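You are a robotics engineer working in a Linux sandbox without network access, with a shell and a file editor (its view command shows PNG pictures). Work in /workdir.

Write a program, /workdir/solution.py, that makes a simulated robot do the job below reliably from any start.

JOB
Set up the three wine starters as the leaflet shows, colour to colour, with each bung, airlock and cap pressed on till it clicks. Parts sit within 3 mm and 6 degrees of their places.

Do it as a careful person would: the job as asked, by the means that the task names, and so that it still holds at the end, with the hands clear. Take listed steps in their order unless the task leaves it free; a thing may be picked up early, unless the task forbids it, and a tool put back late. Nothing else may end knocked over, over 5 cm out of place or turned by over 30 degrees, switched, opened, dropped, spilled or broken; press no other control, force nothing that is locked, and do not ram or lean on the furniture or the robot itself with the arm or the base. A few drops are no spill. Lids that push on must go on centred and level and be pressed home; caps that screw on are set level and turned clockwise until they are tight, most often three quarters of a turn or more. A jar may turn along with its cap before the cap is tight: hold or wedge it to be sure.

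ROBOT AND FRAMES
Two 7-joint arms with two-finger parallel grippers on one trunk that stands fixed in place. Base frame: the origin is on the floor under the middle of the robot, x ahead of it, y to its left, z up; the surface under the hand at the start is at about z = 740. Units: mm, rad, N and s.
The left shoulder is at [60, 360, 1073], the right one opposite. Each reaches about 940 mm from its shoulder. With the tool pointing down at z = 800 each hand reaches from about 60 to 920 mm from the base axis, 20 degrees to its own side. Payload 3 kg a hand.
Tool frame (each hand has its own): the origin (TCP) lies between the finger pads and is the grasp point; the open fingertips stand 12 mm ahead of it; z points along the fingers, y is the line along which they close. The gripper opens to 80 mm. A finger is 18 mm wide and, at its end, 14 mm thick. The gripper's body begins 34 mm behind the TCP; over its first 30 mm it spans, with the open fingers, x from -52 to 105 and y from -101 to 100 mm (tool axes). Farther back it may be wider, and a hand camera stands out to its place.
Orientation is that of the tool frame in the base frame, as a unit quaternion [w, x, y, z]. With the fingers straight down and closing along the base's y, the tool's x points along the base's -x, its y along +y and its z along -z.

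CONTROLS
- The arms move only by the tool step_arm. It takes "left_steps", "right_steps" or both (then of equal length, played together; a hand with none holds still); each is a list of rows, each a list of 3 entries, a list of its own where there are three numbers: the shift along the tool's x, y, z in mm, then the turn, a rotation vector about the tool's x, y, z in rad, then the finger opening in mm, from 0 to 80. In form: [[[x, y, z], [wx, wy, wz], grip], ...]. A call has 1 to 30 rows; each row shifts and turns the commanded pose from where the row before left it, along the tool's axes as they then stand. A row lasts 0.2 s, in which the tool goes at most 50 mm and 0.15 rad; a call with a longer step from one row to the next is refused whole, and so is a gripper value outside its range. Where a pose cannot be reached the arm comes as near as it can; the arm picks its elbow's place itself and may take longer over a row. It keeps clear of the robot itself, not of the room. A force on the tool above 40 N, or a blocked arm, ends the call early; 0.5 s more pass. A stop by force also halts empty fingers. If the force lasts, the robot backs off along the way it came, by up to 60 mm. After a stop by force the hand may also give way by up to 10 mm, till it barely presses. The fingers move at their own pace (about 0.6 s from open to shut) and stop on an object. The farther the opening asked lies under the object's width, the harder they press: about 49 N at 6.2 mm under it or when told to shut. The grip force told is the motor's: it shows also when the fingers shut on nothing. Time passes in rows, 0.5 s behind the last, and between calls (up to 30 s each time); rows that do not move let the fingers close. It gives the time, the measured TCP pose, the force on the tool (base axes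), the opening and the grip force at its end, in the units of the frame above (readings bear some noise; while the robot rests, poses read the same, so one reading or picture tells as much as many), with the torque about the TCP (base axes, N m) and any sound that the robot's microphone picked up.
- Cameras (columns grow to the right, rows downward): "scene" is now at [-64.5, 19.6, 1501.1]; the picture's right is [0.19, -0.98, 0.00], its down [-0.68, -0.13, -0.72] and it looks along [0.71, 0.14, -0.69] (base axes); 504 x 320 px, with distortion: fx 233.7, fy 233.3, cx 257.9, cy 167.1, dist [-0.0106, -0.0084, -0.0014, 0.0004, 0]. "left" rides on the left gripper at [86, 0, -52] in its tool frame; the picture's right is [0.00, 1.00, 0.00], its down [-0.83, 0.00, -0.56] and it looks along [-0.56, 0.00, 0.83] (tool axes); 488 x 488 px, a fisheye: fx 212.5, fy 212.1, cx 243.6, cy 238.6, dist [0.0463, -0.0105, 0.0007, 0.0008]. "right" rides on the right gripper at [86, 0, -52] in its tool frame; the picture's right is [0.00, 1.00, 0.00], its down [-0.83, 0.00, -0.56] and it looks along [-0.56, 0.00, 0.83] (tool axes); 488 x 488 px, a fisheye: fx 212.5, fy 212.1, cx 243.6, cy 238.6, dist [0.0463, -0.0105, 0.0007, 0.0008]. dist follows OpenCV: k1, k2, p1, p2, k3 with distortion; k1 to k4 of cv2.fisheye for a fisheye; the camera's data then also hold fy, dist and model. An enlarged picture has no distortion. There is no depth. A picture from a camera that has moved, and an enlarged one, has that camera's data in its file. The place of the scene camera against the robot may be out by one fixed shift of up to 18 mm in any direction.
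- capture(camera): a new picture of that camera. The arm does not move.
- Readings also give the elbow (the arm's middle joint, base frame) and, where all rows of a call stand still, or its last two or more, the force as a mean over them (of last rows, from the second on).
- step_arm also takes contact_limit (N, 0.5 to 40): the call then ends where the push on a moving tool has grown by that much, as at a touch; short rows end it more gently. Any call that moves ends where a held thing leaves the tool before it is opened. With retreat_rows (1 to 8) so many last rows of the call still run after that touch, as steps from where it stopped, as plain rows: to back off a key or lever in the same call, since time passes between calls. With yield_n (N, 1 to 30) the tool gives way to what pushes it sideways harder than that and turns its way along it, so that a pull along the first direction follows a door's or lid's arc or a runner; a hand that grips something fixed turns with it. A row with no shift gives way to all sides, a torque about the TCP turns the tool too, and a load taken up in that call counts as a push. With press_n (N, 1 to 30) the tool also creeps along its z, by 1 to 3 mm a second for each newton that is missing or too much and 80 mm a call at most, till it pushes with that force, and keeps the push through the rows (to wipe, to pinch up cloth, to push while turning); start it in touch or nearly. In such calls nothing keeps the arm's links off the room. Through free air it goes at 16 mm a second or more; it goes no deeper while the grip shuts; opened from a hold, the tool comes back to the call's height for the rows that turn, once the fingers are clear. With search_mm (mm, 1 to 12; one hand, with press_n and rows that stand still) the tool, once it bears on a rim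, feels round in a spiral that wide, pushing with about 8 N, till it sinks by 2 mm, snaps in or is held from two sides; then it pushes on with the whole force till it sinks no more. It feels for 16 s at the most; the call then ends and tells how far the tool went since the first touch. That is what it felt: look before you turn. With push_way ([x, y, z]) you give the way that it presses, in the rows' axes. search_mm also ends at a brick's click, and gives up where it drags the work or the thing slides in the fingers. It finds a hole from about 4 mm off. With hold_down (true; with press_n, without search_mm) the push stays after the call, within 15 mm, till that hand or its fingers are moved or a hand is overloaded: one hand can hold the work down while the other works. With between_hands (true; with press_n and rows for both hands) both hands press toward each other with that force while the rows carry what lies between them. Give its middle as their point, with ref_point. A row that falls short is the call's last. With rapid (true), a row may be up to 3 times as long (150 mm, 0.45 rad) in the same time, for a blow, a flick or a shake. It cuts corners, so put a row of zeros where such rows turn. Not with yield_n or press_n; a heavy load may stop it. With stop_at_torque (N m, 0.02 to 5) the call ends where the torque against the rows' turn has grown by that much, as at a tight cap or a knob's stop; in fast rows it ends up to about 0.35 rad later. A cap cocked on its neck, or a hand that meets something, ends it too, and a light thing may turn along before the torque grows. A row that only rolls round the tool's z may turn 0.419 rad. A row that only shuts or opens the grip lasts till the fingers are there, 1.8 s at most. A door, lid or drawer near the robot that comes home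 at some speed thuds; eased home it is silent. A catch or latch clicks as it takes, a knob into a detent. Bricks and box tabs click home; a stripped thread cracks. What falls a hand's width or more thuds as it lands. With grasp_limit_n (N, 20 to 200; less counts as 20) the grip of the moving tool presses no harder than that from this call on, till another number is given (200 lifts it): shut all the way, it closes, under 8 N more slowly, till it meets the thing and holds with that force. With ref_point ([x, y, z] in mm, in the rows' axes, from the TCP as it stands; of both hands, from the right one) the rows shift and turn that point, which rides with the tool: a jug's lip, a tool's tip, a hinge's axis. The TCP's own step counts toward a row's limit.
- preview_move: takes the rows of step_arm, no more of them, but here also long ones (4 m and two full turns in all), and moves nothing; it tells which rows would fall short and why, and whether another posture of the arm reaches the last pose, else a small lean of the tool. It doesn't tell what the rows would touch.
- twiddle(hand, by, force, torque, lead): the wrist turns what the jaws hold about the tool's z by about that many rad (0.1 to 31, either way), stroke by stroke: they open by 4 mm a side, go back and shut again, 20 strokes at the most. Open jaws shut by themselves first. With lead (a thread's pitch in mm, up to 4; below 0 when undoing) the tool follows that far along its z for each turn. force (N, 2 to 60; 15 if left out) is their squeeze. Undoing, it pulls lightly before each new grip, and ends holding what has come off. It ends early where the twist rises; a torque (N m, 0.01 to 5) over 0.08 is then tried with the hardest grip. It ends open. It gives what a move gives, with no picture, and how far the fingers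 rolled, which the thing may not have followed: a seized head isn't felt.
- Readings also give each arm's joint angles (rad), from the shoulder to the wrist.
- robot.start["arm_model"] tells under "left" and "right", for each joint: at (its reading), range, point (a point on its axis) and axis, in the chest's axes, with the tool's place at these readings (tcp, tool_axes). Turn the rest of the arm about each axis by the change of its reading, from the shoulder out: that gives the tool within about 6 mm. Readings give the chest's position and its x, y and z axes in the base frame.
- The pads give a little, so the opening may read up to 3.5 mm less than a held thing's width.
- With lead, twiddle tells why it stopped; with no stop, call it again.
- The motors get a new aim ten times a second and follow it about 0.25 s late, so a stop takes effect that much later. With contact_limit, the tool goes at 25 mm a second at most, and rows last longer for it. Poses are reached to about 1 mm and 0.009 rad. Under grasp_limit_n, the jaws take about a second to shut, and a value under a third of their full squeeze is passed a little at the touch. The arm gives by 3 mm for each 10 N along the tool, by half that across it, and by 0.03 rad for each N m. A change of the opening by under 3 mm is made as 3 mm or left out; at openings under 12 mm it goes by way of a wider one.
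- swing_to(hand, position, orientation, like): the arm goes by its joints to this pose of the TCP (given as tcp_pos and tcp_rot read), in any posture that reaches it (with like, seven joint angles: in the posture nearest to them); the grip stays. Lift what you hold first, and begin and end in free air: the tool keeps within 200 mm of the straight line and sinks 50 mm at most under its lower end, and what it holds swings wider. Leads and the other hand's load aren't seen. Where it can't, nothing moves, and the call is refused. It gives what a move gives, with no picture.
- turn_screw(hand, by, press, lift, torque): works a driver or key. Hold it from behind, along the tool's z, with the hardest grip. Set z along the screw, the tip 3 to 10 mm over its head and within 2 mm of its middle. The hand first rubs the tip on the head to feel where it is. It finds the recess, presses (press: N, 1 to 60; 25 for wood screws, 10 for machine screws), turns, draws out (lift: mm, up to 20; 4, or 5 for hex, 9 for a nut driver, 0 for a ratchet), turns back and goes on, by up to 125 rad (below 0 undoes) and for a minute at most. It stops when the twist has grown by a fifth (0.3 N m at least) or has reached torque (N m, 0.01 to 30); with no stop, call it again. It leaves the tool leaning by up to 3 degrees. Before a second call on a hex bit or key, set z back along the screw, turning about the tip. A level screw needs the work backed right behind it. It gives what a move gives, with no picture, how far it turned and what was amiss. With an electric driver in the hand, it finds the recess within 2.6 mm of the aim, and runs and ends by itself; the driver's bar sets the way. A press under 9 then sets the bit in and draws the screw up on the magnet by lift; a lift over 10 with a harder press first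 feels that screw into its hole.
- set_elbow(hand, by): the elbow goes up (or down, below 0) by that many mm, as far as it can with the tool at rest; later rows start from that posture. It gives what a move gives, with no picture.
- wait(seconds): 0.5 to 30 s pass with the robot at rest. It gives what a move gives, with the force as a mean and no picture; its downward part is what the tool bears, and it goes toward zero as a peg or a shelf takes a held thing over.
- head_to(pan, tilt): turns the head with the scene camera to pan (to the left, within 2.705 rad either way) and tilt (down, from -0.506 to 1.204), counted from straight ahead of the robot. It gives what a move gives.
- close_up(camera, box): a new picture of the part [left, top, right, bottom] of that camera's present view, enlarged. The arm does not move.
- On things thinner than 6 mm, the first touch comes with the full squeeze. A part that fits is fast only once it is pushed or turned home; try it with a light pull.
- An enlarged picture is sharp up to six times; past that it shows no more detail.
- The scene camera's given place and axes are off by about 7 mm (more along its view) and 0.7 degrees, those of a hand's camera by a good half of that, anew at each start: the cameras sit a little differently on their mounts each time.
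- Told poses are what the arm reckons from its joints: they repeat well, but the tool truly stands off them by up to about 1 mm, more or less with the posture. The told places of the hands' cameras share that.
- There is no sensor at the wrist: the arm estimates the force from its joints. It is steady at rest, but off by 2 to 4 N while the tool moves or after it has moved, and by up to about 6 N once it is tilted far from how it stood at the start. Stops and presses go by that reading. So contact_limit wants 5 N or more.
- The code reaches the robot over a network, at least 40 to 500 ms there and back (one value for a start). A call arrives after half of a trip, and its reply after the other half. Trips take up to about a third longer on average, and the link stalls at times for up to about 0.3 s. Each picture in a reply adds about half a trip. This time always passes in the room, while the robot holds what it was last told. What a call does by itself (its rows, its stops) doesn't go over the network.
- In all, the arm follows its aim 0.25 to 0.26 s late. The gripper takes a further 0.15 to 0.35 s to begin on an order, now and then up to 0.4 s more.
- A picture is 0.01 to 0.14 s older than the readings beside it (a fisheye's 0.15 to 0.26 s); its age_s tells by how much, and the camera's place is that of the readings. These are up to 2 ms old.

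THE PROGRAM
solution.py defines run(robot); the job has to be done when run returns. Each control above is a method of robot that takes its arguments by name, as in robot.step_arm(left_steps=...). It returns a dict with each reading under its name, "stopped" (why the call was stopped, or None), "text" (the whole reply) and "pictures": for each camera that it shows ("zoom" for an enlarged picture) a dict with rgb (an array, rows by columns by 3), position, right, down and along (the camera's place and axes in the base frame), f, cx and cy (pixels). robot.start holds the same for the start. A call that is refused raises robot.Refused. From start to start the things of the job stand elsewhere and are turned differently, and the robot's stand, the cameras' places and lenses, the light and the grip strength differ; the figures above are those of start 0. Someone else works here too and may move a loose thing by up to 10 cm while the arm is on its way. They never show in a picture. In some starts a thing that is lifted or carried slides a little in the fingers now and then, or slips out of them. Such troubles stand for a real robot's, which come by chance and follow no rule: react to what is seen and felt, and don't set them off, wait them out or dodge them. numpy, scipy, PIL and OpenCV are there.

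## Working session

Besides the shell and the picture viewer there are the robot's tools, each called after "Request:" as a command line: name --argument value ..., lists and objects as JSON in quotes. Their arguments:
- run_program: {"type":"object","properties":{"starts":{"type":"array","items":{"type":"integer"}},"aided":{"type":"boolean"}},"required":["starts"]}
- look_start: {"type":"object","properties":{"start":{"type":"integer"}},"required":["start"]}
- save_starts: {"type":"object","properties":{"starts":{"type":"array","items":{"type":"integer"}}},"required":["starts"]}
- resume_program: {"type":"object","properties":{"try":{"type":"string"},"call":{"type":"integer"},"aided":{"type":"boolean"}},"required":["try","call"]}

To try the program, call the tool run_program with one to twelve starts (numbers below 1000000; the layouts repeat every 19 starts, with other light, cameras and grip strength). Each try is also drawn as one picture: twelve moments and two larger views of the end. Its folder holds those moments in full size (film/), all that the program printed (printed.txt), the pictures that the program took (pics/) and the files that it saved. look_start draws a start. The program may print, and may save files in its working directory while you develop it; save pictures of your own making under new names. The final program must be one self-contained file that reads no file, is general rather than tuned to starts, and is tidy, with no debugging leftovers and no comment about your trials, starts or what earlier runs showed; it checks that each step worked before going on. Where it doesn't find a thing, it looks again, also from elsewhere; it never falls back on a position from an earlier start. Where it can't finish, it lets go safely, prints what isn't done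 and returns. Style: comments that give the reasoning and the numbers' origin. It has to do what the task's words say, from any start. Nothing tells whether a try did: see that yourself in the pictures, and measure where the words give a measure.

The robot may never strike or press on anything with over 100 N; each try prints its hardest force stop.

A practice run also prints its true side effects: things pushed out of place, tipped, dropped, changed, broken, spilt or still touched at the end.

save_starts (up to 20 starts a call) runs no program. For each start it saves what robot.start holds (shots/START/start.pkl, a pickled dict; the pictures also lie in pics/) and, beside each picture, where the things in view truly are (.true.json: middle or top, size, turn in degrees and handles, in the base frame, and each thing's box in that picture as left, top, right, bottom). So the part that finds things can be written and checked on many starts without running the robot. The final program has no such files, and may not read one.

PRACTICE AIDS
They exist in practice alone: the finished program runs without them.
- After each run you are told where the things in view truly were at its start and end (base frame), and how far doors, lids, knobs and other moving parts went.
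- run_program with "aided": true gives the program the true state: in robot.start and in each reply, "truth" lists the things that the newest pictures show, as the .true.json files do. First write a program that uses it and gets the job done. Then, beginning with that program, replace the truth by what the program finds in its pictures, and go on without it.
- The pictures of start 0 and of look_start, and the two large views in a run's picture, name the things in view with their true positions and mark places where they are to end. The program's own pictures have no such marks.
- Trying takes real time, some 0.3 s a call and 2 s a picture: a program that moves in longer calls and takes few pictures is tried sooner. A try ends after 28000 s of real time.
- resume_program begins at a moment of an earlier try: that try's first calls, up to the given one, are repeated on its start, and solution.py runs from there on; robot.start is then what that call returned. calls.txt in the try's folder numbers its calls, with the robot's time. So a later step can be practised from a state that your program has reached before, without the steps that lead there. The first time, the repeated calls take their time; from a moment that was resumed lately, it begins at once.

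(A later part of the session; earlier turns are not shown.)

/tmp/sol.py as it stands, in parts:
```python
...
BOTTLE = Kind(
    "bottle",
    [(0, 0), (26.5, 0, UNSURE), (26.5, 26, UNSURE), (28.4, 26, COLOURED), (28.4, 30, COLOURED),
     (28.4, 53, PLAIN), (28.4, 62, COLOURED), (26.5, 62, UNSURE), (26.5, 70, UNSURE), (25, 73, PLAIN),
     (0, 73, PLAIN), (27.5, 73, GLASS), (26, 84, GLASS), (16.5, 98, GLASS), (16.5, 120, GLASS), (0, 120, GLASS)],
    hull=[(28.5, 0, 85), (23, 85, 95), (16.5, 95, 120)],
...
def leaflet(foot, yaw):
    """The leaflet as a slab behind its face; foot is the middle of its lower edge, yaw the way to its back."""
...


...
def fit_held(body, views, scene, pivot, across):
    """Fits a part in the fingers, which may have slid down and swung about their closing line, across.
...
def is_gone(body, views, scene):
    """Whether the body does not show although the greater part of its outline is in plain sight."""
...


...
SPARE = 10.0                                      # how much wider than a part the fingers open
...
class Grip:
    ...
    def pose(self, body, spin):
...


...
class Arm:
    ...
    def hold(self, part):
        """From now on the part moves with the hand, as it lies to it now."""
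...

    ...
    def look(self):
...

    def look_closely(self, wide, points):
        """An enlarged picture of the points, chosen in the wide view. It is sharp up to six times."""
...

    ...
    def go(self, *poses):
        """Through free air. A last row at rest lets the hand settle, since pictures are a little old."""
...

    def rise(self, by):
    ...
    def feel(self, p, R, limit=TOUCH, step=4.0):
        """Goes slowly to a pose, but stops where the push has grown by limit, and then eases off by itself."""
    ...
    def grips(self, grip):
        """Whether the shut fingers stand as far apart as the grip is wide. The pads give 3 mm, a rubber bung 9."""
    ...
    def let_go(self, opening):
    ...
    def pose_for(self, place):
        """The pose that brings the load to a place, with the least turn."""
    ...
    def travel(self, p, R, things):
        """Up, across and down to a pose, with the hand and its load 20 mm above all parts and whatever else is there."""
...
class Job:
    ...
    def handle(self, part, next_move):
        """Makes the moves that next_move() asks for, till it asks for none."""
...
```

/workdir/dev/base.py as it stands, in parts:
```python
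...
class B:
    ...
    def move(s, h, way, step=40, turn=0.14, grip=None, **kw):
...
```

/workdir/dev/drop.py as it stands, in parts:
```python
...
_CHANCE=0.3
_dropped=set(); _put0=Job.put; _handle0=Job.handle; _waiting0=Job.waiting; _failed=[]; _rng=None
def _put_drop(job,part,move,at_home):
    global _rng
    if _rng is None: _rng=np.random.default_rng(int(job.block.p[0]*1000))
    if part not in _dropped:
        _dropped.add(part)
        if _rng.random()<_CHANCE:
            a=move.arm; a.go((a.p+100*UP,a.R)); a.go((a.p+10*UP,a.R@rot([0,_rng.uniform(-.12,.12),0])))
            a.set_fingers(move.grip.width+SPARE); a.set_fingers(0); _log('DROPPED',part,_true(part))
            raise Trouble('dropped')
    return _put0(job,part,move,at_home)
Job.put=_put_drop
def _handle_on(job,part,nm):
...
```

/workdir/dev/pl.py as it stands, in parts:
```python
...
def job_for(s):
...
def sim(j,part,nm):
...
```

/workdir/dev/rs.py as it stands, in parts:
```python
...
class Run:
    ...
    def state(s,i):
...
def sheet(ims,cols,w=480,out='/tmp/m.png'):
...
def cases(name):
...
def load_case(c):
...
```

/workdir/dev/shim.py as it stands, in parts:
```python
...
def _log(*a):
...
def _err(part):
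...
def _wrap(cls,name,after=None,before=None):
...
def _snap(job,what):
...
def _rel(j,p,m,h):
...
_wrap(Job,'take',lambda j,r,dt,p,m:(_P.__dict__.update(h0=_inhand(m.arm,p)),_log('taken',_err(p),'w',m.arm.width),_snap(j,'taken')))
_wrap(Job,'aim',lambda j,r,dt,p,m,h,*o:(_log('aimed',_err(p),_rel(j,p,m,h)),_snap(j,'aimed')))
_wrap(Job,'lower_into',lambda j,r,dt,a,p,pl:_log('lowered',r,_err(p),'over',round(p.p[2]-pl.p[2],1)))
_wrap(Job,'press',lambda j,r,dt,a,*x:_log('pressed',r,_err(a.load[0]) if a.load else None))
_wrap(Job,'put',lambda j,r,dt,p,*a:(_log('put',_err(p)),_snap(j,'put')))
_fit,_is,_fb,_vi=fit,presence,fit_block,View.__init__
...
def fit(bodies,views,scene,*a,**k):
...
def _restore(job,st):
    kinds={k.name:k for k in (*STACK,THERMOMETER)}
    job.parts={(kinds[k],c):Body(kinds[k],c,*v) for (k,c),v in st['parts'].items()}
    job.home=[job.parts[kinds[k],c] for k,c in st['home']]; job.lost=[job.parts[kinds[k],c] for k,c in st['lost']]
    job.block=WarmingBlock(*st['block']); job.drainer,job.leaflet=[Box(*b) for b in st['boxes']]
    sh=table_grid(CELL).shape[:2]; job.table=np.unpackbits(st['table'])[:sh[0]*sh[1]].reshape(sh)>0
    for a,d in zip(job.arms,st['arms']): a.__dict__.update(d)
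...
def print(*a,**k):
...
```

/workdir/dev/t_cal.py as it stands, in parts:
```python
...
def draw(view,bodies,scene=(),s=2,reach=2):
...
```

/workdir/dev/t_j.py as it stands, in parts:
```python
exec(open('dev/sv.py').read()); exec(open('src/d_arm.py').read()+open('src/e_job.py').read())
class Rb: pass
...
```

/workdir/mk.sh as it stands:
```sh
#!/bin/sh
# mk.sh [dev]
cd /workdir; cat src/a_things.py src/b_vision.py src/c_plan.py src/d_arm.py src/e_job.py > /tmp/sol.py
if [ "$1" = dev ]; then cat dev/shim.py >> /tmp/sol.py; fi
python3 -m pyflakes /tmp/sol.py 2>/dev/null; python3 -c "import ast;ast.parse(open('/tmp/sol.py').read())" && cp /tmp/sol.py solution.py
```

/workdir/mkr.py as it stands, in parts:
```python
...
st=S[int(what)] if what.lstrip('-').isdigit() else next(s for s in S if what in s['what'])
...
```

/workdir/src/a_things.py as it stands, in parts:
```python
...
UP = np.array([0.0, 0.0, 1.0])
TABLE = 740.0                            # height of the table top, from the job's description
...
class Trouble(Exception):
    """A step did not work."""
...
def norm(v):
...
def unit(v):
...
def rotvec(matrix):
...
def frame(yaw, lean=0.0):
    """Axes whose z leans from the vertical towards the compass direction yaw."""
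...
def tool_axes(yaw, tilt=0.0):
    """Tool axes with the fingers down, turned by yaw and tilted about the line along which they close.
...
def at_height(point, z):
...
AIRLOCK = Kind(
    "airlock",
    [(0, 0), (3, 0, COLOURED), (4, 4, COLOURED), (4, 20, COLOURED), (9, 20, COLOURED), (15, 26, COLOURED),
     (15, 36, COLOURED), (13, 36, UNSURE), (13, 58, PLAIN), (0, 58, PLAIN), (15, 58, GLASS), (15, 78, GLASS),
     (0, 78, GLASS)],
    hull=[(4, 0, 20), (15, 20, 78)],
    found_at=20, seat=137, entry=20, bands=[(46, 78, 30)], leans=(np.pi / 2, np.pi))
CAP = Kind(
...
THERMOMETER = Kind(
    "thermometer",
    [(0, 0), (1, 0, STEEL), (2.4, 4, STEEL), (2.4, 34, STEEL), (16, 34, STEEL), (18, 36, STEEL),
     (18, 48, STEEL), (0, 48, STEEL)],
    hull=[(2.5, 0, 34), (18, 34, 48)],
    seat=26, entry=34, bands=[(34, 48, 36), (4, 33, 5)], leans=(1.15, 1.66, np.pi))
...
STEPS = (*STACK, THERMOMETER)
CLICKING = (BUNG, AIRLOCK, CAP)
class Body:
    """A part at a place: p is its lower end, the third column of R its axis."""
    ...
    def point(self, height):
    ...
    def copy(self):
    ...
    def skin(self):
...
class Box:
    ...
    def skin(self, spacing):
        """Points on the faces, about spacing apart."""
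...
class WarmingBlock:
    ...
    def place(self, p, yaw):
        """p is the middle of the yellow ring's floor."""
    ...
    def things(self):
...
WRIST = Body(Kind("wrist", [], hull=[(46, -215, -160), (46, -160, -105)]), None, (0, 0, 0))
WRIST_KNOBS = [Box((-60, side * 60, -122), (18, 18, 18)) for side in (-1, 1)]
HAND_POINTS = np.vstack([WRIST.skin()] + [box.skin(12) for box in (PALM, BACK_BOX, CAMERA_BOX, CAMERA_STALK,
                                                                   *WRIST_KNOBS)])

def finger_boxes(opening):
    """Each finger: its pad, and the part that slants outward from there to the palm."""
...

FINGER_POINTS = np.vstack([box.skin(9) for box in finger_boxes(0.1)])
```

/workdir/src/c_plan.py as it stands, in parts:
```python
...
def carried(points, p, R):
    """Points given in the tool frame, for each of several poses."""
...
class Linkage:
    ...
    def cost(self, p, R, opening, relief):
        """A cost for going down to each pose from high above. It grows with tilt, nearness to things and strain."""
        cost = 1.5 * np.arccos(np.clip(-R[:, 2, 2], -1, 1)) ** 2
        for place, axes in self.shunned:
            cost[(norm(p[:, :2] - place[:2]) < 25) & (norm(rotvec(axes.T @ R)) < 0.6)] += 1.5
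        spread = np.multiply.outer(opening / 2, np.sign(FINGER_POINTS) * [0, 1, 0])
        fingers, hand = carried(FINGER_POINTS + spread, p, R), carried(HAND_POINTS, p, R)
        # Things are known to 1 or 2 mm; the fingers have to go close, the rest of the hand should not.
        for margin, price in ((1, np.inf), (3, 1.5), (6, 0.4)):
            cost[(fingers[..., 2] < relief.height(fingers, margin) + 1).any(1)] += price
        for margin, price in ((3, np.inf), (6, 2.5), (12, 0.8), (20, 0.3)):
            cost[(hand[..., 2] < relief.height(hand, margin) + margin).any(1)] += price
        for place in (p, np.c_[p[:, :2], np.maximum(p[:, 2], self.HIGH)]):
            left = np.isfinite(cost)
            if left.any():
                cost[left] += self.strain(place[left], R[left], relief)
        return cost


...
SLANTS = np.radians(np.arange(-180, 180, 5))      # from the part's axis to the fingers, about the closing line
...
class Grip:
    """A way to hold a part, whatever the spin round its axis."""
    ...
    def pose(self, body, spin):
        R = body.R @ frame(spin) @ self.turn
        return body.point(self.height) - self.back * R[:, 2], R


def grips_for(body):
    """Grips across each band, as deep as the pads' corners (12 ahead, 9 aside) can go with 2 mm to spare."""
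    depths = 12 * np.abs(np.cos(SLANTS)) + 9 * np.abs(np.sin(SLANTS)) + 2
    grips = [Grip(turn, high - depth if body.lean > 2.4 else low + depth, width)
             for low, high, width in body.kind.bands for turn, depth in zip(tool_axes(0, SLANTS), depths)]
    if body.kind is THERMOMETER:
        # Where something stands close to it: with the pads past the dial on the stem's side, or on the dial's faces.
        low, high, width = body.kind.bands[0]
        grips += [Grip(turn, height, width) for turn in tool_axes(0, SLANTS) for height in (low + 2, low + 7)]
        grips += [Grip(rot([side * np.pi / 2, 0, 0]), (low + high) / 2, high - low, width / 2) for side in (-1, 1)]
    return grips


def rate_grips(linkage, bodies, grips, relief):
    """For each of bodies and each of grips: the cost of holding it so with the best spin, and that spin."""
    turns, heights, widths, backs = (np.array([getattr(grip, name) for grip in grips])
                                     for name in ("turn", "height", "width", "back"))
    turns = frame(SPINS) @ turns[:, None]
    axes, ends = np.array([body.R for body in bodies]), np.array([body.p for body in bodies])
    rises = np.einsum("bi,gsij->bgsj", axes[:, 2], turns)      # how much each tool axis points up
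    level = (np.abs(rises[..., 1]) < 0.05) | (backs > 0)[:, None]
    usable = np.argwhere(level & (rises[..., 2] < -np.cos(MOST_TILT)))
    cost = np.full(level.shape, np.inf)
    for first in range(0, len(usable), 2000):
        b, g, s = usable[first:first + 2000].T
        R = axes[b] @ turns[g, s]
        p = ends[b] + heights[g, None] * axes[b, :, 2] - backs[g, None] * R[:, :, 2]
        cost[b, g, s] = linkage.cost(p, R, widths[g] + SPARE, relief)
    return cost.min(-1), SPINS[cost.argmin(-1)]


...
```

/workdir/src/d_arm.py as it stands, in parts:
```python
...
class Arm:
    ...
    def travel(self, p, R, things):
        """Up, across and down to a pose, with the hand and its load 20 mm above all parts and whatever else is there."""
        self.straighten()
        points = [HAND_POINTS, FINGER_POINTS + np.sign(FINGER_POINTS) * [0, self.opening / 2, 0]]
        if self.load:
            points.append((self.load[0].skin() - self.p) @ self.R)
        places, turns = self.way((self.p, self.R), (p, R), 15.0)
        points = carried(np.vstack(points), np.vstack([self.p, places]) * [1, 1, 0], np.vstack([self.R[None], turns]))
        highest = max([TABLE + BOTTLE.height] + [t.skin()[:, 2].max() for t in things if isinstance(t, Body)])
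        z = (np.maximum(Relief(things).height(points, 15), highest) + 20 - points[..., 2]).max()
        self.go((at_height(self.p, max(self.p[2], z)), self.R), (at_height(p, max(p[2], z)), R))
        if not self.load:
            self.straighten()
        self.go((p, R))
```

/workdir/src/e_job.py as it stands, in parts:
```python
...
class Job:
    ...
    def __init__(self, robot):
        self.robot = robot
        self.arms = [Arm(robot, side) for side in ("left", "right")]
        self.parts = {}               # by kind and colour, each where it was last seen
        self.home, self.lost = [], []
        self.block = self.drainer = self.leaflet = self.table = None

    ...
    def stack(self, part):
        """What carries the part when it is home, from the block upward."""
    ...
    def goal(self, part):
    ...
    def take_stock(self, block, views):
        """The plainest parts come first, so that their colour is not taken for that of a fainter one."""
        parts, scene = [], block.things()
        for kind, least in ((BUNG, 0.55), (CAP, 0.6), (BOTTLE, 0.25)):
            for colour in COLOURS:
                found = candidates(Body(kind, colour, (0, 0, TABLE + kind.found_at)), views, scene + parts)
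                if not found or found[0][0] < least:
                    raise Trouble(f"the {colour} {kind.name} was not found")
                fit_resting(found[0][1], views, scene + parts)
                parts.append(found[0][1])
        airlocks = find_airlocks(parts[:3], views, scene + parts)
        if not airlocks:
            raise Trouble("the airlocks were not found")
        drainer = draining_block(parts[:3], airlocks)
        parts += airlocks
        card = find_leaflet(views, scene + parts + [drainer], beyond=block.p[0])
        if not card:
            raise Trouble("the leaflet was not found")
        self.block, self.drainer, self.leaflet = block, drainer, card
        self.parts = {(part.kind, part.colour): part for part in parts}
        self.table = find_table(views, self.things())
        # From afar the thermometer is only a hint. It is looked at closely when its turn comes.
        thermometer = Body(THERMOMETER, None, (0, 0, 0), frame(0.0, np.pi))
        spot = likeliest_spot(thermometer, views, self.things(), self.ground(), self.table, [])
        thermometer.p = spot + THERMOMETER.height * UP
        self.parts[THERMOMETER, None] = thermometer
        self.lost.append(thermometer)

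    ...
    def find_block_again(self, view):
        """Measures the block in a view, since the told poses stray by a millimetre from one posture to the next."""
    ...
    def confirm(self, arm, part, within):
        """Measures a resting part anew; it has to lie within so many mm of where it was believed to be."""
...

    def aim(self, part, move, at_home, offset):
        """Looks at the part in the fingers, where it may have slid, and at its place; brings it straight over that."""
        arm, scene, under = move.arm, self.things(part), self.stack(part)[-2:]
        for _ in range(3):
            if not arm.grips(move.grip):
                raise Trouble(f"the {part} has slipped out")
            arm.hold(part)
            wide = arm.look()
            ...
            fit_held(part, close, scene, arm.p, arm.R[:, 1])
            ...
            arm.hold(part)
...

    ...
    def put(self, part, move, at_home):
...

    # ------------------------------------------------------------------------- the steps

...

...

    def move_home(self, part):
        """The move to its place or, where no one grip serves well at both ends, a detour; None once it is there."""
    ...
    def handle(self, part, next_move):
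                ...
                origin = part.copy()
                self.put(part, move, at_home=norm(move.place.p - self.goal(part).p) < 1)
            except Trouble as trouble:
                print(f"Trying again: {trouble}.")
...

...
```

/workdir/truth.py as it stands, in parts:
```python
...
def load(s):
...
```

View /tmp/m.png

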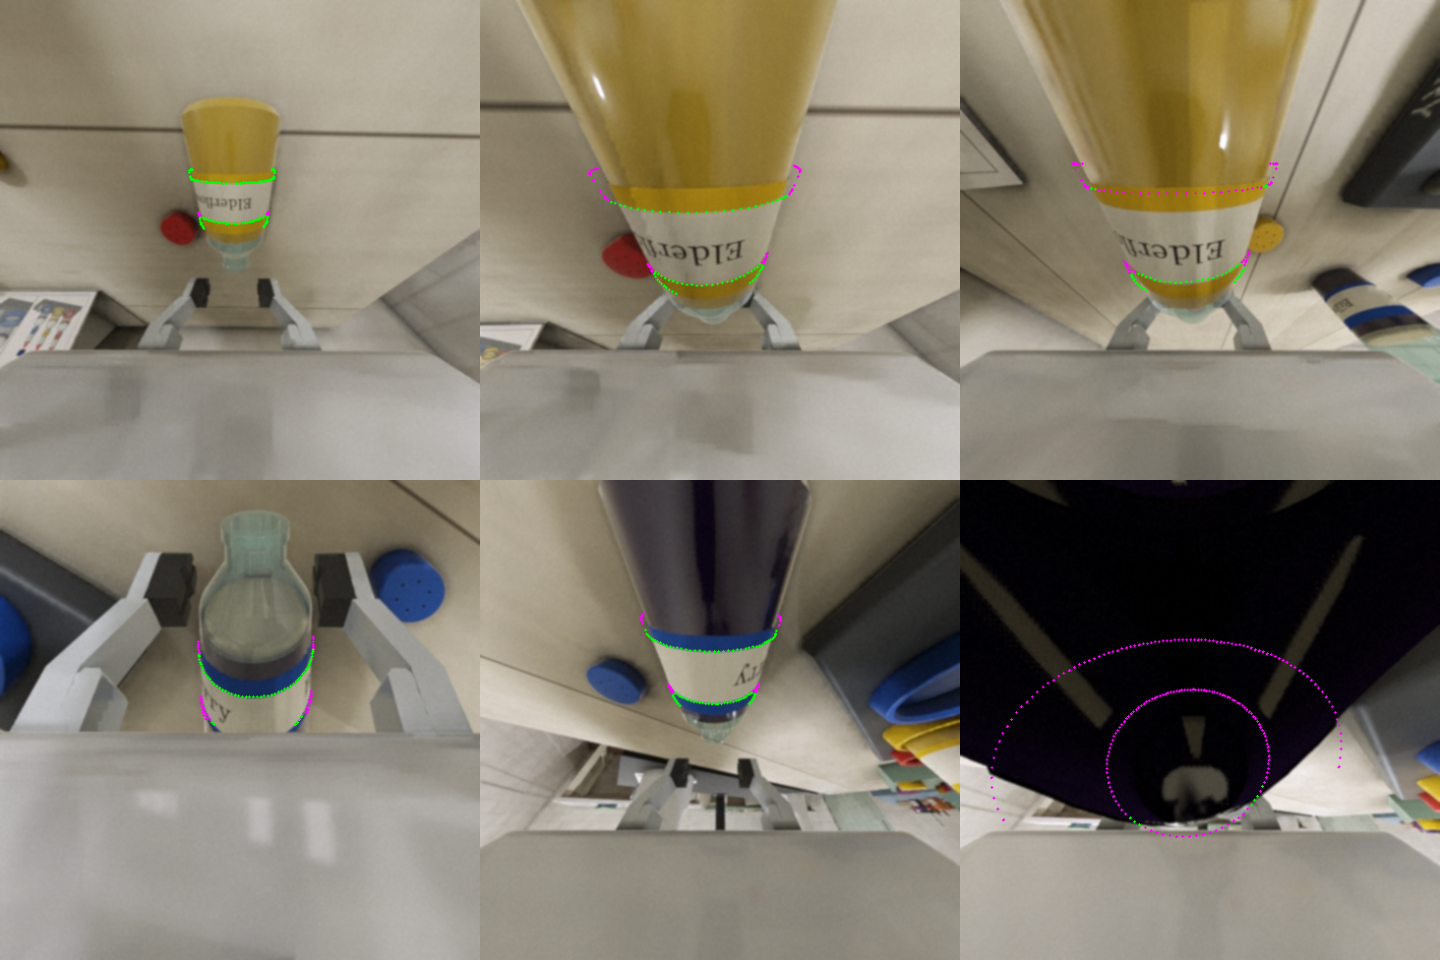

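```bash
cd /workdir && cat dev/pl.py; cat > /tmp/v2.py <<'E'
__name__='x'
exec(open('dev/rs.py').read())
r=Run('022_start4')
for i,s in enumerate(r.S[:6]): print(i,s['what'],s['n'])
j=r.state(4); b=j.parts[BOTTLE,'red']; print(b.p,b.axis,j.leaflet.middle,j.leaflet.R[:,0])
E
python3 /tmp/v2.py
```

```text
exec(open('dev/sv2.py').read())
class FA:
    def __init__(s,st,side): s.linkage=Linkage(st,side); s.side=side; s.busy=False
def job_for(s):
    st=pickle.load(open(f'shots/{s}/start.pkl','rb')); T=all_truth(s); parts,o=truth_bodies(T)
    j=Job.__new__(Job); j.arms=[FA(st,'left'),FA(st,'right')]; j.block=o['block']; j.drainer=o['drainer']; j.home=[]; j.lost=[]
    if 'leaflet' not in o: o['leaflet']=leaflet([max(max(b.p[0]+b.kind.radius for b in parts.values())+20,780),100,0],0.)
    j.leaflet=o['leaflet']; j.parts={(KINDS[k],c):b for (k,c),b in parts.items()}
    g=table_grid(CELL); j.table=(g[...,0]>270)&(abs(g[...,1])<600)&(g[...,0]<930)
    return j,T
def sim(j,part,nm):
    out=[]
    for _ in range(5):
        m=nm()
        if m is None: break
        if not m.arm: out.append('NONE'); j.home.append(part); break
        out.append(f'{m.arm.side[0]}{m.cost:.1f}')
        if norm(m.place.p-j.goal(part).p)<1: j.home.append(part)
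        for a in j.arms: a.busy=a is m.arm
        part.p,part.R=m.place.p.copy(),m.place.R
    else: out.append('LOOP'); j.home.append(part)
    if out: j.row.append(('ASIDE '+str(part)+':' if 'move_aside' in nm.__code__.co_names else (part.colour or 'T')[0]+':')+'>'.join(out))
def play(j):
    j.row=[]; j.survey=lambda:None; j.handle=lambda p,nm:sim(j,p,nm); j.do(); return ' '.join(j.row)
if __name__=='__main__':
  for s in map(int,sys.argv[1:]):
    j,T=job_for(s); t=T['dial thermometer']; p=j.parts[THERMOMETER,None]
    p.R=frame(np.radians(t['yaw'])+np.pi/2,np.radians(t['tilt'])); p.p=np.array(t['centre'])-24*p.axis; p.p[2]=740+THERMOMETER.rest_height(p.lean)
    t0=time.time(); print(s,play(j),round(time.time()-t0),flush=True)
0 survey 26
1 located 36
2 plan red bottle 36
3 taken 45
4 located 58
5 plan red bottle 58
[720.4  175.36 768.81] [ 1.    0.06 -0.01] [900.03 171.97 863.34] [ 0.89  0.03 -0.45]
```

View /workdir/runs/022_start4/film/11_789s.png

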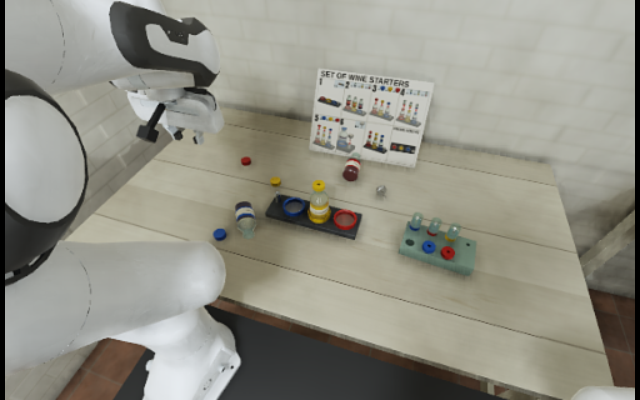

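```bash
cd /workdir && rm -rf /tmp/src_022 && cp -r src /tmp/src_022 && python3 - <<'E'
import re
p='src/c_plan.py'; s=open(p).read()
s=s.replace('''        return body.point(self.height) - self.back * R[:, 2], R

''','''        return body.point(self.height) - self.back * R[:, 2], R

    def fits(self, kind):
        """Whether all of the hand but the pads keeps clear of the part itself."""
        for points, margin in ((HAND_POINTS, 8), (finger_points(self.width + 2), 0)):
            x, y, z = ((points - [0, 0, self.back]) @ self.turn.T + self.height * UP).T
            for radius, low, high in kind.hull:
                if ((np.hypot(x, y) < radius + margin) & (z > low - margin) & (z < high + margin)).any():
                    return False
        return True

''',1)
s=s.replace('''    if body.kind is THERMOMETER:
        # Where something''','''    if body.kind is BOTTLE and body.lean > 1:
        # A fallen bottle whose neck is out of reach is first moved by its belly.
        grips += [Grip(turn, height, 2 * BOTTLE.radius, 4) for turn in tool_axes(0, SLANTS) for height in (20, 45, 65)]
    if body.kind is THERMOMETER:
        # Where something''',1)
s=s.replace('''for side in (-1, 1)]
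    return grips
''','''for side in (-1, 1)]
    return [grip for grip in grips if grip.fits(body.kind)]
''',1)
s=s.replace('''    level = (np.abs(rises[..., 1]) < 0.05) | (backs > 0)[:, None]
''','''    level = (np.abs(rises[..., 1]) < 0.05) | (np.abs(turns[..., 2, 1]) > 0.5)      # or on the dial's faces
''',1)
s=s.replace('''        spread = np.multiply.outer(opening / 2, np.sign(FINGER_POINTS) * [0, 1, 0])
        fingers, hand = carried(FINGER_POINTS + spread, p, R), carried(HAND_POINTS, p, R)
''','''        fingers, hand = carried(finger_points(opening), p, R), carried(HAND_POINTS, p, R)
''',1)
open(p,'w').write(s)
p='src/a_things.py'; s=open(p).read()
s=s.replace('''FINGER_POINTS = np.vstack([box.skin(9) for box in finger_boxes(0.1)])
''','''FINGER_POINTS = np.vstack([box.skin(9) for box in finger_boxes(0.1)])


def finger_points(opening):
    """Points on the fingers, for one opening or an array of them."""
    return FINGER_POINTS + np.multiply.outer(opening / 2, np.sign(FINGER_POINTS) * [0, 1, 0])
''',1)
open(p,'w').write(s)
p='src/d_arm.py'; s=open(p).read()
s=s.replace("[HAND_POINTS, FINGER_POINTS + np.sign(FINGER_POINTS) * [0, self.opening / 2, 0]]","[HAND_POINTS, finger_points(max(self.opening, self.width))]",1)
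open(p,'w').write(s)
E
cat > /tmp/v3.py <<'E'
__name__='x'
exec(open('dev/pl.py').read())
import itertools
f0=Grip.fits
for k in STEPS:
  for lean in (0,1.57,3.14):
    b=Body(k,None,(0,0,0),frame(0.,lean))
    Grip.fits=lambda s,k:True; G=grips_for(b); Grip.fits=f0
    out={}
    for g in G:
        if not g.fits(k): out.setdefault((g.width,round(g.height) if k is BOTTLE and g.back else 0),[]).append(int(round(np.degrees(np.arctan2(-g.turn[0,2],-g.turn[2,2])))))
    def rng(v):
        v=sorted(set(v)); return [(x[0][1],x[-1][1]) for x in (list(x) for _,x in itertools.groupby(enumerate(v),lambda t:t[1]-5*t[0]))]
    print(k.name,lean,{a:rng(v) for a,v in out.items()})
E
python3 /tmp/v3.py
```

```text
bottle 0 {(32, 0): [(-180, -85), (85, 175)]}
bottle 1.57 {(32, 0): [(-180, -85), (85, 175)], (57.0, 45): [(-180, -95), (-85, 85), (95, 175)], (57.0, 65): [(-180, -95), (-85, 85), (95, 175)], (57.0, 20): [(-155, -95), (-85, 85), (95, 155)]}
bottle 3.14 {(32, 0): [(-180, -85), (-75, 75), (85, 175)], (57.0, 45): [(-180, -95), (-85, 85), (95, 175)], (57.0, 65): [(-180, -95), (-85, 85), (95, 175)], (57.0, 20): [(-155, -95), (-85, 85), (95, 155)]}
bung 0 {(36, 0): [(-180, -120), (120, 175)]}
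bung 1.57 {(36, 0): [(-180, -120), (120, 175)]}
bung 3.14 {(36, 0): [(-45, -45), (45, 45)]}
airlock 0 {(30, 0): [(-180, -115), (115, 175)]}
airlock 1.57 {(30, 0): [(-180, -115), (115, 175)]}
airlock 3.14 {(30, 0): [(-180, -115), (115, 175)]}
cap 0 {(37, 0): [(-135, -130), (130, 135)]}
cap 1.57 {(37, 0): [(-135, -130), (130, 135)]}
cap 3.14 {(37, 0): [(-50, -45), (45, 50)]}
thermometer 0 {(36, 0): [(-180, -135), (135, 175)], (5, 0): [(-160, -125), (-70, 70), (125, 160)]}
thermometer 1.57 {(36, 0): [(-180, -135), (135, 175)], (5, 0): [(-160, -125), (-70, 70), (125, 160)]}
thermometer 3.14 {(36, 0): [(-180, -135), (-45, -45), (45, 45), (135, 175)], (5, 0): [(-70, 70)]}
```

```bash
cd /workdir && python3 - <<'E'
p='src/a_things.py'; s=open(p).read()
s=s.replace("bands=[(46, 78, 30)], leans=(np.pi / 2, np.pi))","bands=[(46, 78, 30)], leans=(np.pi / 2,))",1)
open(p,'w').write(s)
p='src/e_job.py'; s=open(p).read()
a=s.index("    def aim(self, part, move, at_home, offset):"); b=s.index("    # ------------------------------------------------------------------------- the steps")
new='''    def aim(self, part, move, offset):
        """Looks at the part in the fingers, where it may have slid, and at its place; brings it straight over that."""
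        arm, scene, under = move.arm, self.things(part), self.stack(part)[-2:]
        for _ in range(3):
            if not arm.grips(move.grip):
                raise Trouble(f"the {part} has slipped out")
            arm.hold(part)
            wide = arm.look()
            close = [arm.look_closely(wide, np.vstack([part.skin(), under[-1].skin()]))]
            fit_held(part, close, scene, arm.p, arm.R[:, 1])
            if is_gone(part, close, scene):
                raise Trouble(f"the {part} does not show in the fingers")
            arm.hold(part)
            self.find_block_again(wide)
            if part.kind is not BOTTLE:
                fit(under, close, self.things(), (1.5, 1.5, 0), reaches=(3, 2, 1.2))
            move.place = self.goal(part)
            move.place.p += offset * unit(at_height(part.middle - wide.eye, 0))
            p, R = arm.pose_for(move.place)
            p = p + self.lift(part) * UP
            small = norm(p - arm.p) < 4 and norm(rotvec(arm.R.T @ R)) < 0.05
            arm.go((p, R))
            if small:
                return

    @staticmethod
    def lift(part):
        """How far over its place a part is held for aiming; the airlock would hide the bung's hole from nearer."""
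        return part.kind.entry + (30 if part.kind is AIRLOCK else 20)

    def lower_into(self, arm, part, place):
        """Down till it touches. Tells whether that is at its place or, for a part still to be pressed, half way in."""
        p, R = arm.pose_for(place)
        for limit in (arm.TOUCH, arm.TOUCH, 10.0):
            arm.feel(p - 5 * UP, R, limit)
            if part.p[2] - place.p[2] < (part.kind.entry / 2 if part.kind in CLICKING else 5):
                return True
        return False

    def press(self, arm):
        """Pushes down, harder each time, till a click is heard. The arm gives 0.7 mm for each newton."""
        for force in self.PRESSES:
            if not arm.clicked:
                arm.feel(arm.p - (0.75 * force + 4) * UP, arm.R, force, step=2.0)
        return arm.clicked

    def release(self, part, move, place):
        move.arm.let_go(move.grip.width + SPARE)
        part.p, part.R = place.p.copy(), place.R
        move.arm.rise(self.HOVER)

    def put_home(self, part, move):
        arm = move.arm
        p, R = move.grip.pose(move.place, move.put_spin)
        arm.travel(p + self.lift(part) * UP, R, self.things(part))
        for offset in (0, 2, -2, 4, -4):     # along the camera's sight, which it judges least well
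            self.aim(part, move, offset)
            arm.clicked = False
            if self.lower_into(arm, part, move.place) and (part.kind not in CLICKING or self.press(arm)):
                break
            arm.rise(move.place.p[2] + self.lift(part) - part.p[2])
        else:
            raise Trouble(f"the {part} did not go into its place")
        self.release(part, move, move.place)
        self.confirm(arm, part, within=5)
        self.home.append(part)

    def put_down(self, part, move, place, spin):
        """Sets the part down elsewhere than at home. It has to be found anew, since it may roll as it is let go."""
        arm = move.arm
        p, R = move.grip.pose(place, spin)
        arm.travel(p + self.HOVER * UP, R, self.things(part))
        p, R = arm.pose_for(place)
        arm.go((p + 15 * UP, R))
        self.lower_into(arm, part, place)
        self.release(part, move, place)
        self.lost.append(part)

    def recover(self, part, move, origin):
        """Frees the hand after a mishap: a part still held goes back where it came from."""
        arm = move.arm
        if arm.load and arm.grips(move.grip):
            self.put_down(part, move, origin, move.take_spin)
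        elif arm.load or arm.opening == 0:
            arm.let_go(move.grip.width + SPARE)
            part.p, part.R = at_height(part.p, TABLE), np.eye(3)
            self.lost.append(part)

'''
s=s[:a]+new+s[b:]
s=s.replace('''                self.put(part, move, at_home=norm(move.place.p - self.goal(part).p) < 1)
''','''                if norm(move.place.p - self.goal(part).p) < 1:
                    self.put_home(part, move)
                else:
                    self.put_down(part, move, move.place, move.put_spin)
''',1)
s=s.replace("self.home, self.lost = [], []","self.home, self.lost = [], set()      # parts that are in place, and parts that have to be looked for")
s=s.replace("self.lost.append(","self.lost.add(")
open(p,'w').write(s)
p='dev/shim.py'; s=open(p).read()
s=s.replace("_wrap(Job,'aim',lambda j,r,dt,p,m,h,*o:(_log('aimed',_err(p),_rel(j,p,m,h))","_wrap(Job,'aim',lambda j,r,dt,p,m,*o:(_log('aimed',_err(p),_rel(j,p,m,True))")
s=s.replace("_wrap(Job,'put',lambda j,r,dt,p,*a:(_log('put',_err(p)),_snap(j,'put')))","for _n in('put_home','put_down'): _wrap(Job,_n,lambda j,r,dt,p,*a:(_log('put',_err(p)),_snap(j,'put')))")
s=s.replace("job.lost=[job.parts[kinds[k],c] for k,c in st['lost']]","job.lost={job.parts[kinds[k],c] for k,c in st['lost']}")
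open(p,'w').write(s)
p='dev/drop.py'; s=open(p).read()
s=s.replace("_put0=Job.put;","_put0=Job.put_home;").replace("def _put_drop(job,part,move,at_home):","def _put_drop(job,part,move):").replace("return _put0(job,part,move,at_home)","return _put0(job,part,move)").replace("Job.put=_put_drop","Job.put_home=_put_drop")
open(p,'w').write(s)
E
sed -i 's/j.lost=\[\]/j.lost=set()/' dev/pl.py; cat mkr.py; cat > /tmp/v4.py <<'E'
__name__='x'
exec(open('dev/pl.py').read())
r=Run('022_start4'); j0,T=job_for(4)
for i,s in enumerate(r.S):
  if s['what'].startswith('plan') and 'bottle' in s['what'] and s['n'] in(58,99,231):
    j=r.state(i); j.arms=j0.arms; j.row=[]; p=j.parts[BOTTLE,s['what'].split()[1]]; t=time.time()
    def nm():
        m=j.move_home(p)
        if m and m.arm: print('  ',m.arm.side,round(m.cost,1),round(np.degrees(np.arctan2(-m.grip.turn[0,2],-m.grip.turn[2,2]))),m.grip.height,m.place.p,np.degrees(m.place.yaw),m.place.lean)
        return m
    sim(j,p,nm); print(s['what'],j.row,time.time()-t)
E
python3 /tmp/v4.py
```

```text
# mkr.py run what_substring [extra.py]: builds a solution that resumes from a saved state; prints the call number
import sys,pickle,base64,subprocess,zlib
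run,what=sys.argv[1:3]
S=pickle.load(open(f'runs/{run}/states.pkl','rb'))
st=S[int(what)] if what.lstrip('-').isdigit() else next(s for s in S if what in s['what'])
subprocess.run(['./mk.sh','dev'])
body=open(sys.argv[3]).read() if len(sys.argv)>3 else ''
open('solution.py','a').write(f'''
import base64 as _b64, zlib as _zl
_ST=_pk.loads(_zl.decompress(_b64.b64decode({base64.b64encode(zlib.compress(pickle.dumps(st)))!r})))
_init=Job.__init__
def _init2(job,robot):
    start0=_pk.loads(_zl.decompress(_b64.b64decode({base64.b64encode(zlib.compress(pickle.dumps({k:v for k,v in pickle.load(open("shots/0/start.pkl","rb")).items() if k=="arm_model"})))!r})))
    st=robot._r.start; st.setdefault('arm_model',start0['arm_model'])
    st['pictures']=dict(st.get('pictures') or {{}})
    for side in ('left','right'): st['pictures'][side]=robot.capture(camera=side)['pictures'][side]
    _init(job,robot); _restore(job,_ST); _P.__dict__['verbose']=True; _snap(job,'resumed')
Job.__init__=_init2
Job.survey=lambda job:None
'''+body)
print('resume at call',st['n'],st['what'])
   left 6.3 -90 20 [710.  190.  768.4] 89.99999999999999 1.5707963267948963
   left 3.0 -45 115.8492424049175 [521.1  143.14 764.  ] -0.0 0.0
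plan red bottle ['r:l6.3>l3.0'] 2.438809871673584
   left 0.0 0 113.0 [522.61 228.12 764.  ] -0.0 0.0
plan yellow bottle ['y:l0.0'] 0.49124836921691895
   left 3.4 -80 111.94704790911304 [710.  340.  768.4] 89.99999999999999 1.5707963267948963
   left 1.9 -45 115.8492424049175 [522.61 228.12 764.  ] -0.0 0.0
plan yellow bottle ['y:l3.4>l1.9'] 2.2539620399475098
   left 8.7 -90 20 [500.  490.  768.4] 29.999999999999996 1.5707963267948966
   left 1.9 -50 115.60785130430928 [521.6  312.92 764.  ] -0.0 0.0
plan blue bottle ['b:l8.7>l1.9'] 2.1203651428222656
```

```bash
cd /workdir && cat > /tmp/x1.py <<'E'
def _do(job):
    p=job.parts[BOTTLE,'red']; job.handle(p,lambda:job.move_home(p))
Job.do=_do
E
python3 mkr.py 022_start4 4 /tmp/x1.py
```

```text
resume at call 58 located
```

Request:
resume_program --try "022_start4" --call 58 --aided true

```text
start 4: the program ran to its end; ended at 347 s after 123 calls; force stops 0; side effects: none; picture: runs/023_start4/film.png
truly, at the start (base frame, mm): bottle warming block middle [523.0, 246.0, 770.0], turned 89.0 degrees; damson starter bottle middle [690.0, 176.0, 800.0], turned -28.0 degrees; elderflower starter bottle middle [571.0, 642.0, 800.0], turned 127.0 degrees; bilberry starter bottle middle [498.0, 514.0, 800.0], turned -66.0 degrees; dial thermometer middle [683.0, 50.0, 758.0], turned -61.0 degrees; red bung middle [476.0, -162.0, 779.0], turned -95.0 degrees; red airlock middle [536.0, -115.0, 799.0], turned -95.0 degrees; red airlock cap middle [711.0, 584.0, 748.0], turned 43.0 degrees; yellow bung middle [485.0, -59.0, 779.0], turned -95.0 degrees; yellow airlock middle [532.0, -167.0, 799.0], turned -95.0 degrees; yellow airlock cap middle [637.0, 429.0, 748.0], turned 39.0 degrees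; blue bung middle [481.0, -110.0, 779.0], turned -95.0 degrees; blue airlock middle [541.0, -63.0, 799.0], turned -95.0 degrees; blue airlock cap middle [370.0, 497.0, 748.0], turned -160.0 degrees; draining block middle [506.0, -139.0, 760.0], turned -95.0 degrees
truly, at the end (base frame, mm): bottle warming block middle [523.0, 246.0, 770.0], turned 89.0 degrees; damson starter bottle middle [521.0, 142.0, 824.0], turned 180.0 degrees; elderflower starter bottle middle [571.0, 642.0, 800.0], turned 127.0 degrees; bilberry starter bottle middle [498.0, 514.0, 800.0], turned -66.0 degrees; dial thermometer middle [683.0, 50.0, 758.0], turned -61.0 degrees; red bung middle [476.0, -162.0, 779.0], turned -95.0 degrees; red airlock middle [536.0, -115.0, 799.0], turned -95.0 degrees; red airlock cap middle [711.0, 584.0, 748.0], turned 43.0 degrees; yellow bung middle [485.0, -59.0, 779.0], turned -95.0 degrees; yellow airlock middle [532.0, -167.0, 799.0], turned -95.0 degrees; yellow airlock cap middle [637.0, 429.0, 748.0], turned 39.0 degrees; blue bung middle [481.0, -110.0, 779.0], turned -95.0 degrees; blue airlock middle [541.0, -63.0, 799.0], turned -95.0 degrees; blue airlock cap middle [370.0, 497.0, 748.0], turned -160.0 degrees
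The three starters and the thermometer are set up.
```

```bash
cd /workdir && cut -c1-170 runs/023_start4/log.txt; python3 - <<'E'
import pickle
S=pickle.load(open('/workdir/runs/022_start4/states.pkl','rb'))
print([(i,s['what'],s['n']) for i,s in enumerate(S) if 225<s['n']<240])
E
```

```text
   2  115.7 plan red bottle  6.29 left slant -90 h 20 w 57.0 spins [0. 0.] to [710. 190. 768.] 1.57 cpu 2.3
   8  129.7     fit red bottle [  0.64 143.  ] moved [-2.6  2.1 -0.1] 0.8
   8  129.7     is_there red bottle 0.44 
  12  134.8     fit red bottle [  0.38 123.  ] moved [-7.9 -0.6 -0.3] 1.2
  12  134.8     is_there red bottle 0.29 WRONG
  12  134.8 take TROUBLE the red bottle is not where it was
  12  134.8 PRINT Trying again: the red bottle is not where it was.
  20  148.2     is_there red bottle 0.45 
  20  148.2 located red bottle [779.3 183.3 768.5] lean 89.8 err [-3.7  2.3  0.5] tilt 90 age 0 cpu 2
  20  148.2 plan red bottle  5.62 left slant -90 h 45 w 57.0 spins [0. 0.] to [710. 190. 768.] 1.57 cpu 2.3
  24  158.8     fit red bottle [  0.7 143. ] moved [-0.8 -1.8 -0.4] 1.4
  24  158.8     is_there red bottle 0.45 
  28  163.9     fit red bottle [  0.48 142.  ] moved [-5.7 -0.5 -0.2] 0.9
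  28  163.9     is_there red bottle 0.35 WRONG
  28  163.9 take TROUBLE the red bottle is not where it was
  28  163.9 PRINT Trying again: the red bottle is not where it was.
  36  177.4     is_there red bottle 0.45 
  36  177.4 located red bottle [779.4 183.1 768.5] lean 89.6 err [-3.6  2.1  0.5] tilt 90 age 0 cpu 3
  36  177.4 plan red bottle  6.35 left slant 90 h 20 w 57.0 spins [180. 180.] to [710. 190. 768.] 1.57 cpu 2.5
  40  187.8     fit red bottle [  0.63 104.  ] moved [ 4.1 -1.5  0.1] 0.3
  40  187.8     is_there red bottle 0.46 
  44  192.9     fit red bottle [  0.35 104.  ] moved [ 3.5 -0.1 -0.2] 1.7
  44  192.9     is_there red bottle 0.31 
  45  195.5 taken [786.8 183.5 768.4] lean 90.1 err [3.8 1.5 0.4] tilt 90 age 0 w 54.8
  49  205.2    [step_arm lim=6.0] stop=the force on the tool changed by as much as  heard=None F=[0.8, 1.3, -2.2] z=772.1 w=54.8
  49  205.2 lowered True [710.5 250.7 768.6] lean 90.0 err [-1.5  4.7  0.6] tilt 90 age 0 over 0.2
  51  208.0 put [710.  250.  768.4] lean 90.0 err [-2.   4.   0.4] tilt 90 age 0
  59  223.1     is_there red bottle 0.49 
  59  223.1 located red bottle [710.5 247.  768.3] lean 90.4 err [-1.5  1.   0.3] tilt 90 age 0 cpu 3
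  59  223.1 plan red bottle  3.05 left slant 55 h 115.3 w 32 spins [180.   0.] to [521. 143. 764.] 0.0 cpu 0.2
  63  230.3     fit red bottle [ 0. 82.] moved [0. 0. 0.] 0.0
  63  230.3     is_there red bottle 0.09 WRONG
  63  230.3 take TROUBLE the red bottle is not where it was
  63  230.3 PRINT Trying again: the red bottle is not where it was.
  67  243.8    swing left from [1.349, -0.124, -1.121, 2.087, -0.127, 1.112, 1.508] to [0.234, -0.052, -0.037, 2.087, -0.007, 1.108, 1.414]
  74  253.6     is_there red bottle 0.49 
  74  253.6 located red bottle [710.6 247.3 768.3] lean 90.4 err [-1.4  1.3  0.3] tilt 90 age 0 cpu 2
  74  253.6 plan red bottle  5.15 left slant -80 h 111.9 w 32 spins [0. 0.] to [710. 190. 768.] 1.57 cpu 2.7
  78  266.9     fit red bottle [  0.77 112.  ] moved [ 0.7 -0.5  0.1] 0.5
  78  266.9     is_there red bottle 0.49 
  82  272.1     fit red bottle [  0.58 124.  ] moved [ 0.7  0.  -0.3] 1.0
  82  272.1     is_there red bottle 0.32 
  83  274.6 taken [711.  246.8 768.1] lean 91.1 err [-1.   0.8  0.1] tilt 90 age 0 w 32.6
  87  282.0    [step_arm lim=6.0] stop=the force on the tool changed by as much as  heard=None F=[0.2, 1.1, -3.1] z=768.2 w=32.6
  87  282.0 lowered True [709.3 249.8 767.5] lean 90.3 err [-0.7 -0.2 -0.5] tilt 90 age 0 over -0.5
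  89  284.8 put [710.  250.  768.4] lean 90.0 err [0.  0.  0.4] tilt 90 age 0
  97  296.4     is_there red bottle 0.48 
  97  296.4 located red bottle [708.7 250.5 768.2] lean 90.6 err [-1.3  0.5  0.2] tilt 90 age 0 cpu 3
  97  296.4 plan red bottle  2.97 left slant -45 h 115.8 w 32 spins [  0. 210.] to [521. 143. 764.] 0.0 cpu 0.2
 102  309.4     fit red bottle [  0.86 133.  ] moved [-0.5  0.9  0.5] 2.1
 102  309.4     is_there red bottle 0.53 
 106  314.3     fit red bottle [  0.73 111.  ] moved [-0.   0.4 -0.1] 0.4
 106  314.3     is_there red bottle 0.52 
 107  316.2 taken [707.8 251.9 768.6] lean 89.2 err [-1.2  1.9  0.6] tilt 90 age 0 w 32.9
 112  329.4     fit red bottle [  0.62 103.  ] moved [-8.9 -6.1 -2.6] 8.0
 112  329.4     is_there red bottle 0.41 
 112  329.4     fit_block 0.8 342 moved [-2.6 -0.1  0. ]
 115  331.5     fit red bottle [ 0.65 99.  ] moved [-3.1 -1.8  0.3] 1.3
 115  331.5     is_there red bottle 0.43 
 115  331.5     fit_block 0.89 363 moved [ 0.2 -0.   0. ]
 116  333.2 aimed [520.4 142.2 858.9] lean 0.2 err [ 1.4  0.2 -1.1] tilt 1 age 0  slid(tool) [-6.7  1.9  7. ]
 117  336.4    [step_arm lim=6.0] stop=the force on the tool changed by as much as  heard=None F=[-0.4, 4.0, -3.5] z=883.2 w=32.9
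 117  336.4 lowered True [520.1 142.7 823.3] lean 0.6 err [ 1.1 -0.3 -0.7] tilt 1 age 0 over -0.7
 121  339.4     fit red bottle [  0.85 114.  ] moved [-0.4 -0.5  0. ] 0.0
 121  339.4     is_there red bottle 0.66 
 121  339.4 put [518.2 142.5 824. ] lean 0.0 err [-2.8  0.5  0. ] tilt 0 age 0
[(29, 'located', 231), (30, 'plan blue bottle', 231)]
```

```bash
cd /workdir && cat > /tmp/v1.py <<'E'
exec(open('dev/rs.py').read())
cs=[c for c in cases('023_start4') if c['what']=='is' and c['n'] in (12,28,44,63,112,106)]
ims=[]
for c in cs:
    B,V,S=load_case(c); print(c['n'],c['files'],B[0].middle,c['truth']['centre'])
    ims.append(draw(V[0],B,S,1,4))
sheet(ims,3,480)
E
python3 /tmp/v1.py
```

```text
12 ['runs/023_start4/pics/086_left'] [769.8  180.73 767.84] [783.0, 181.0, 768.0]
28 ['runs/023_start4/pics/105_left'] [772.8  180.96 767.78] [783.0, 181.0, 768.0]
44 ['runs/023_start4/pics/124_left'] [786.92 181.51 768.38] [783.0, 181.0, 768.0]
63 ['runs/023_start4/pics/146_left'] [710.5  246.99 768.29] [712.0, 246.0, 768.0]
106 ['runs/023_start4/pics/194_left'] [708.12 251.89 768.64] [710.0, 250.0, 768.0]
112 ['runs/023_start4/pics/201_left'] [511.57 138.6  857.36] [511.0, 137.0, 858.0]
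```

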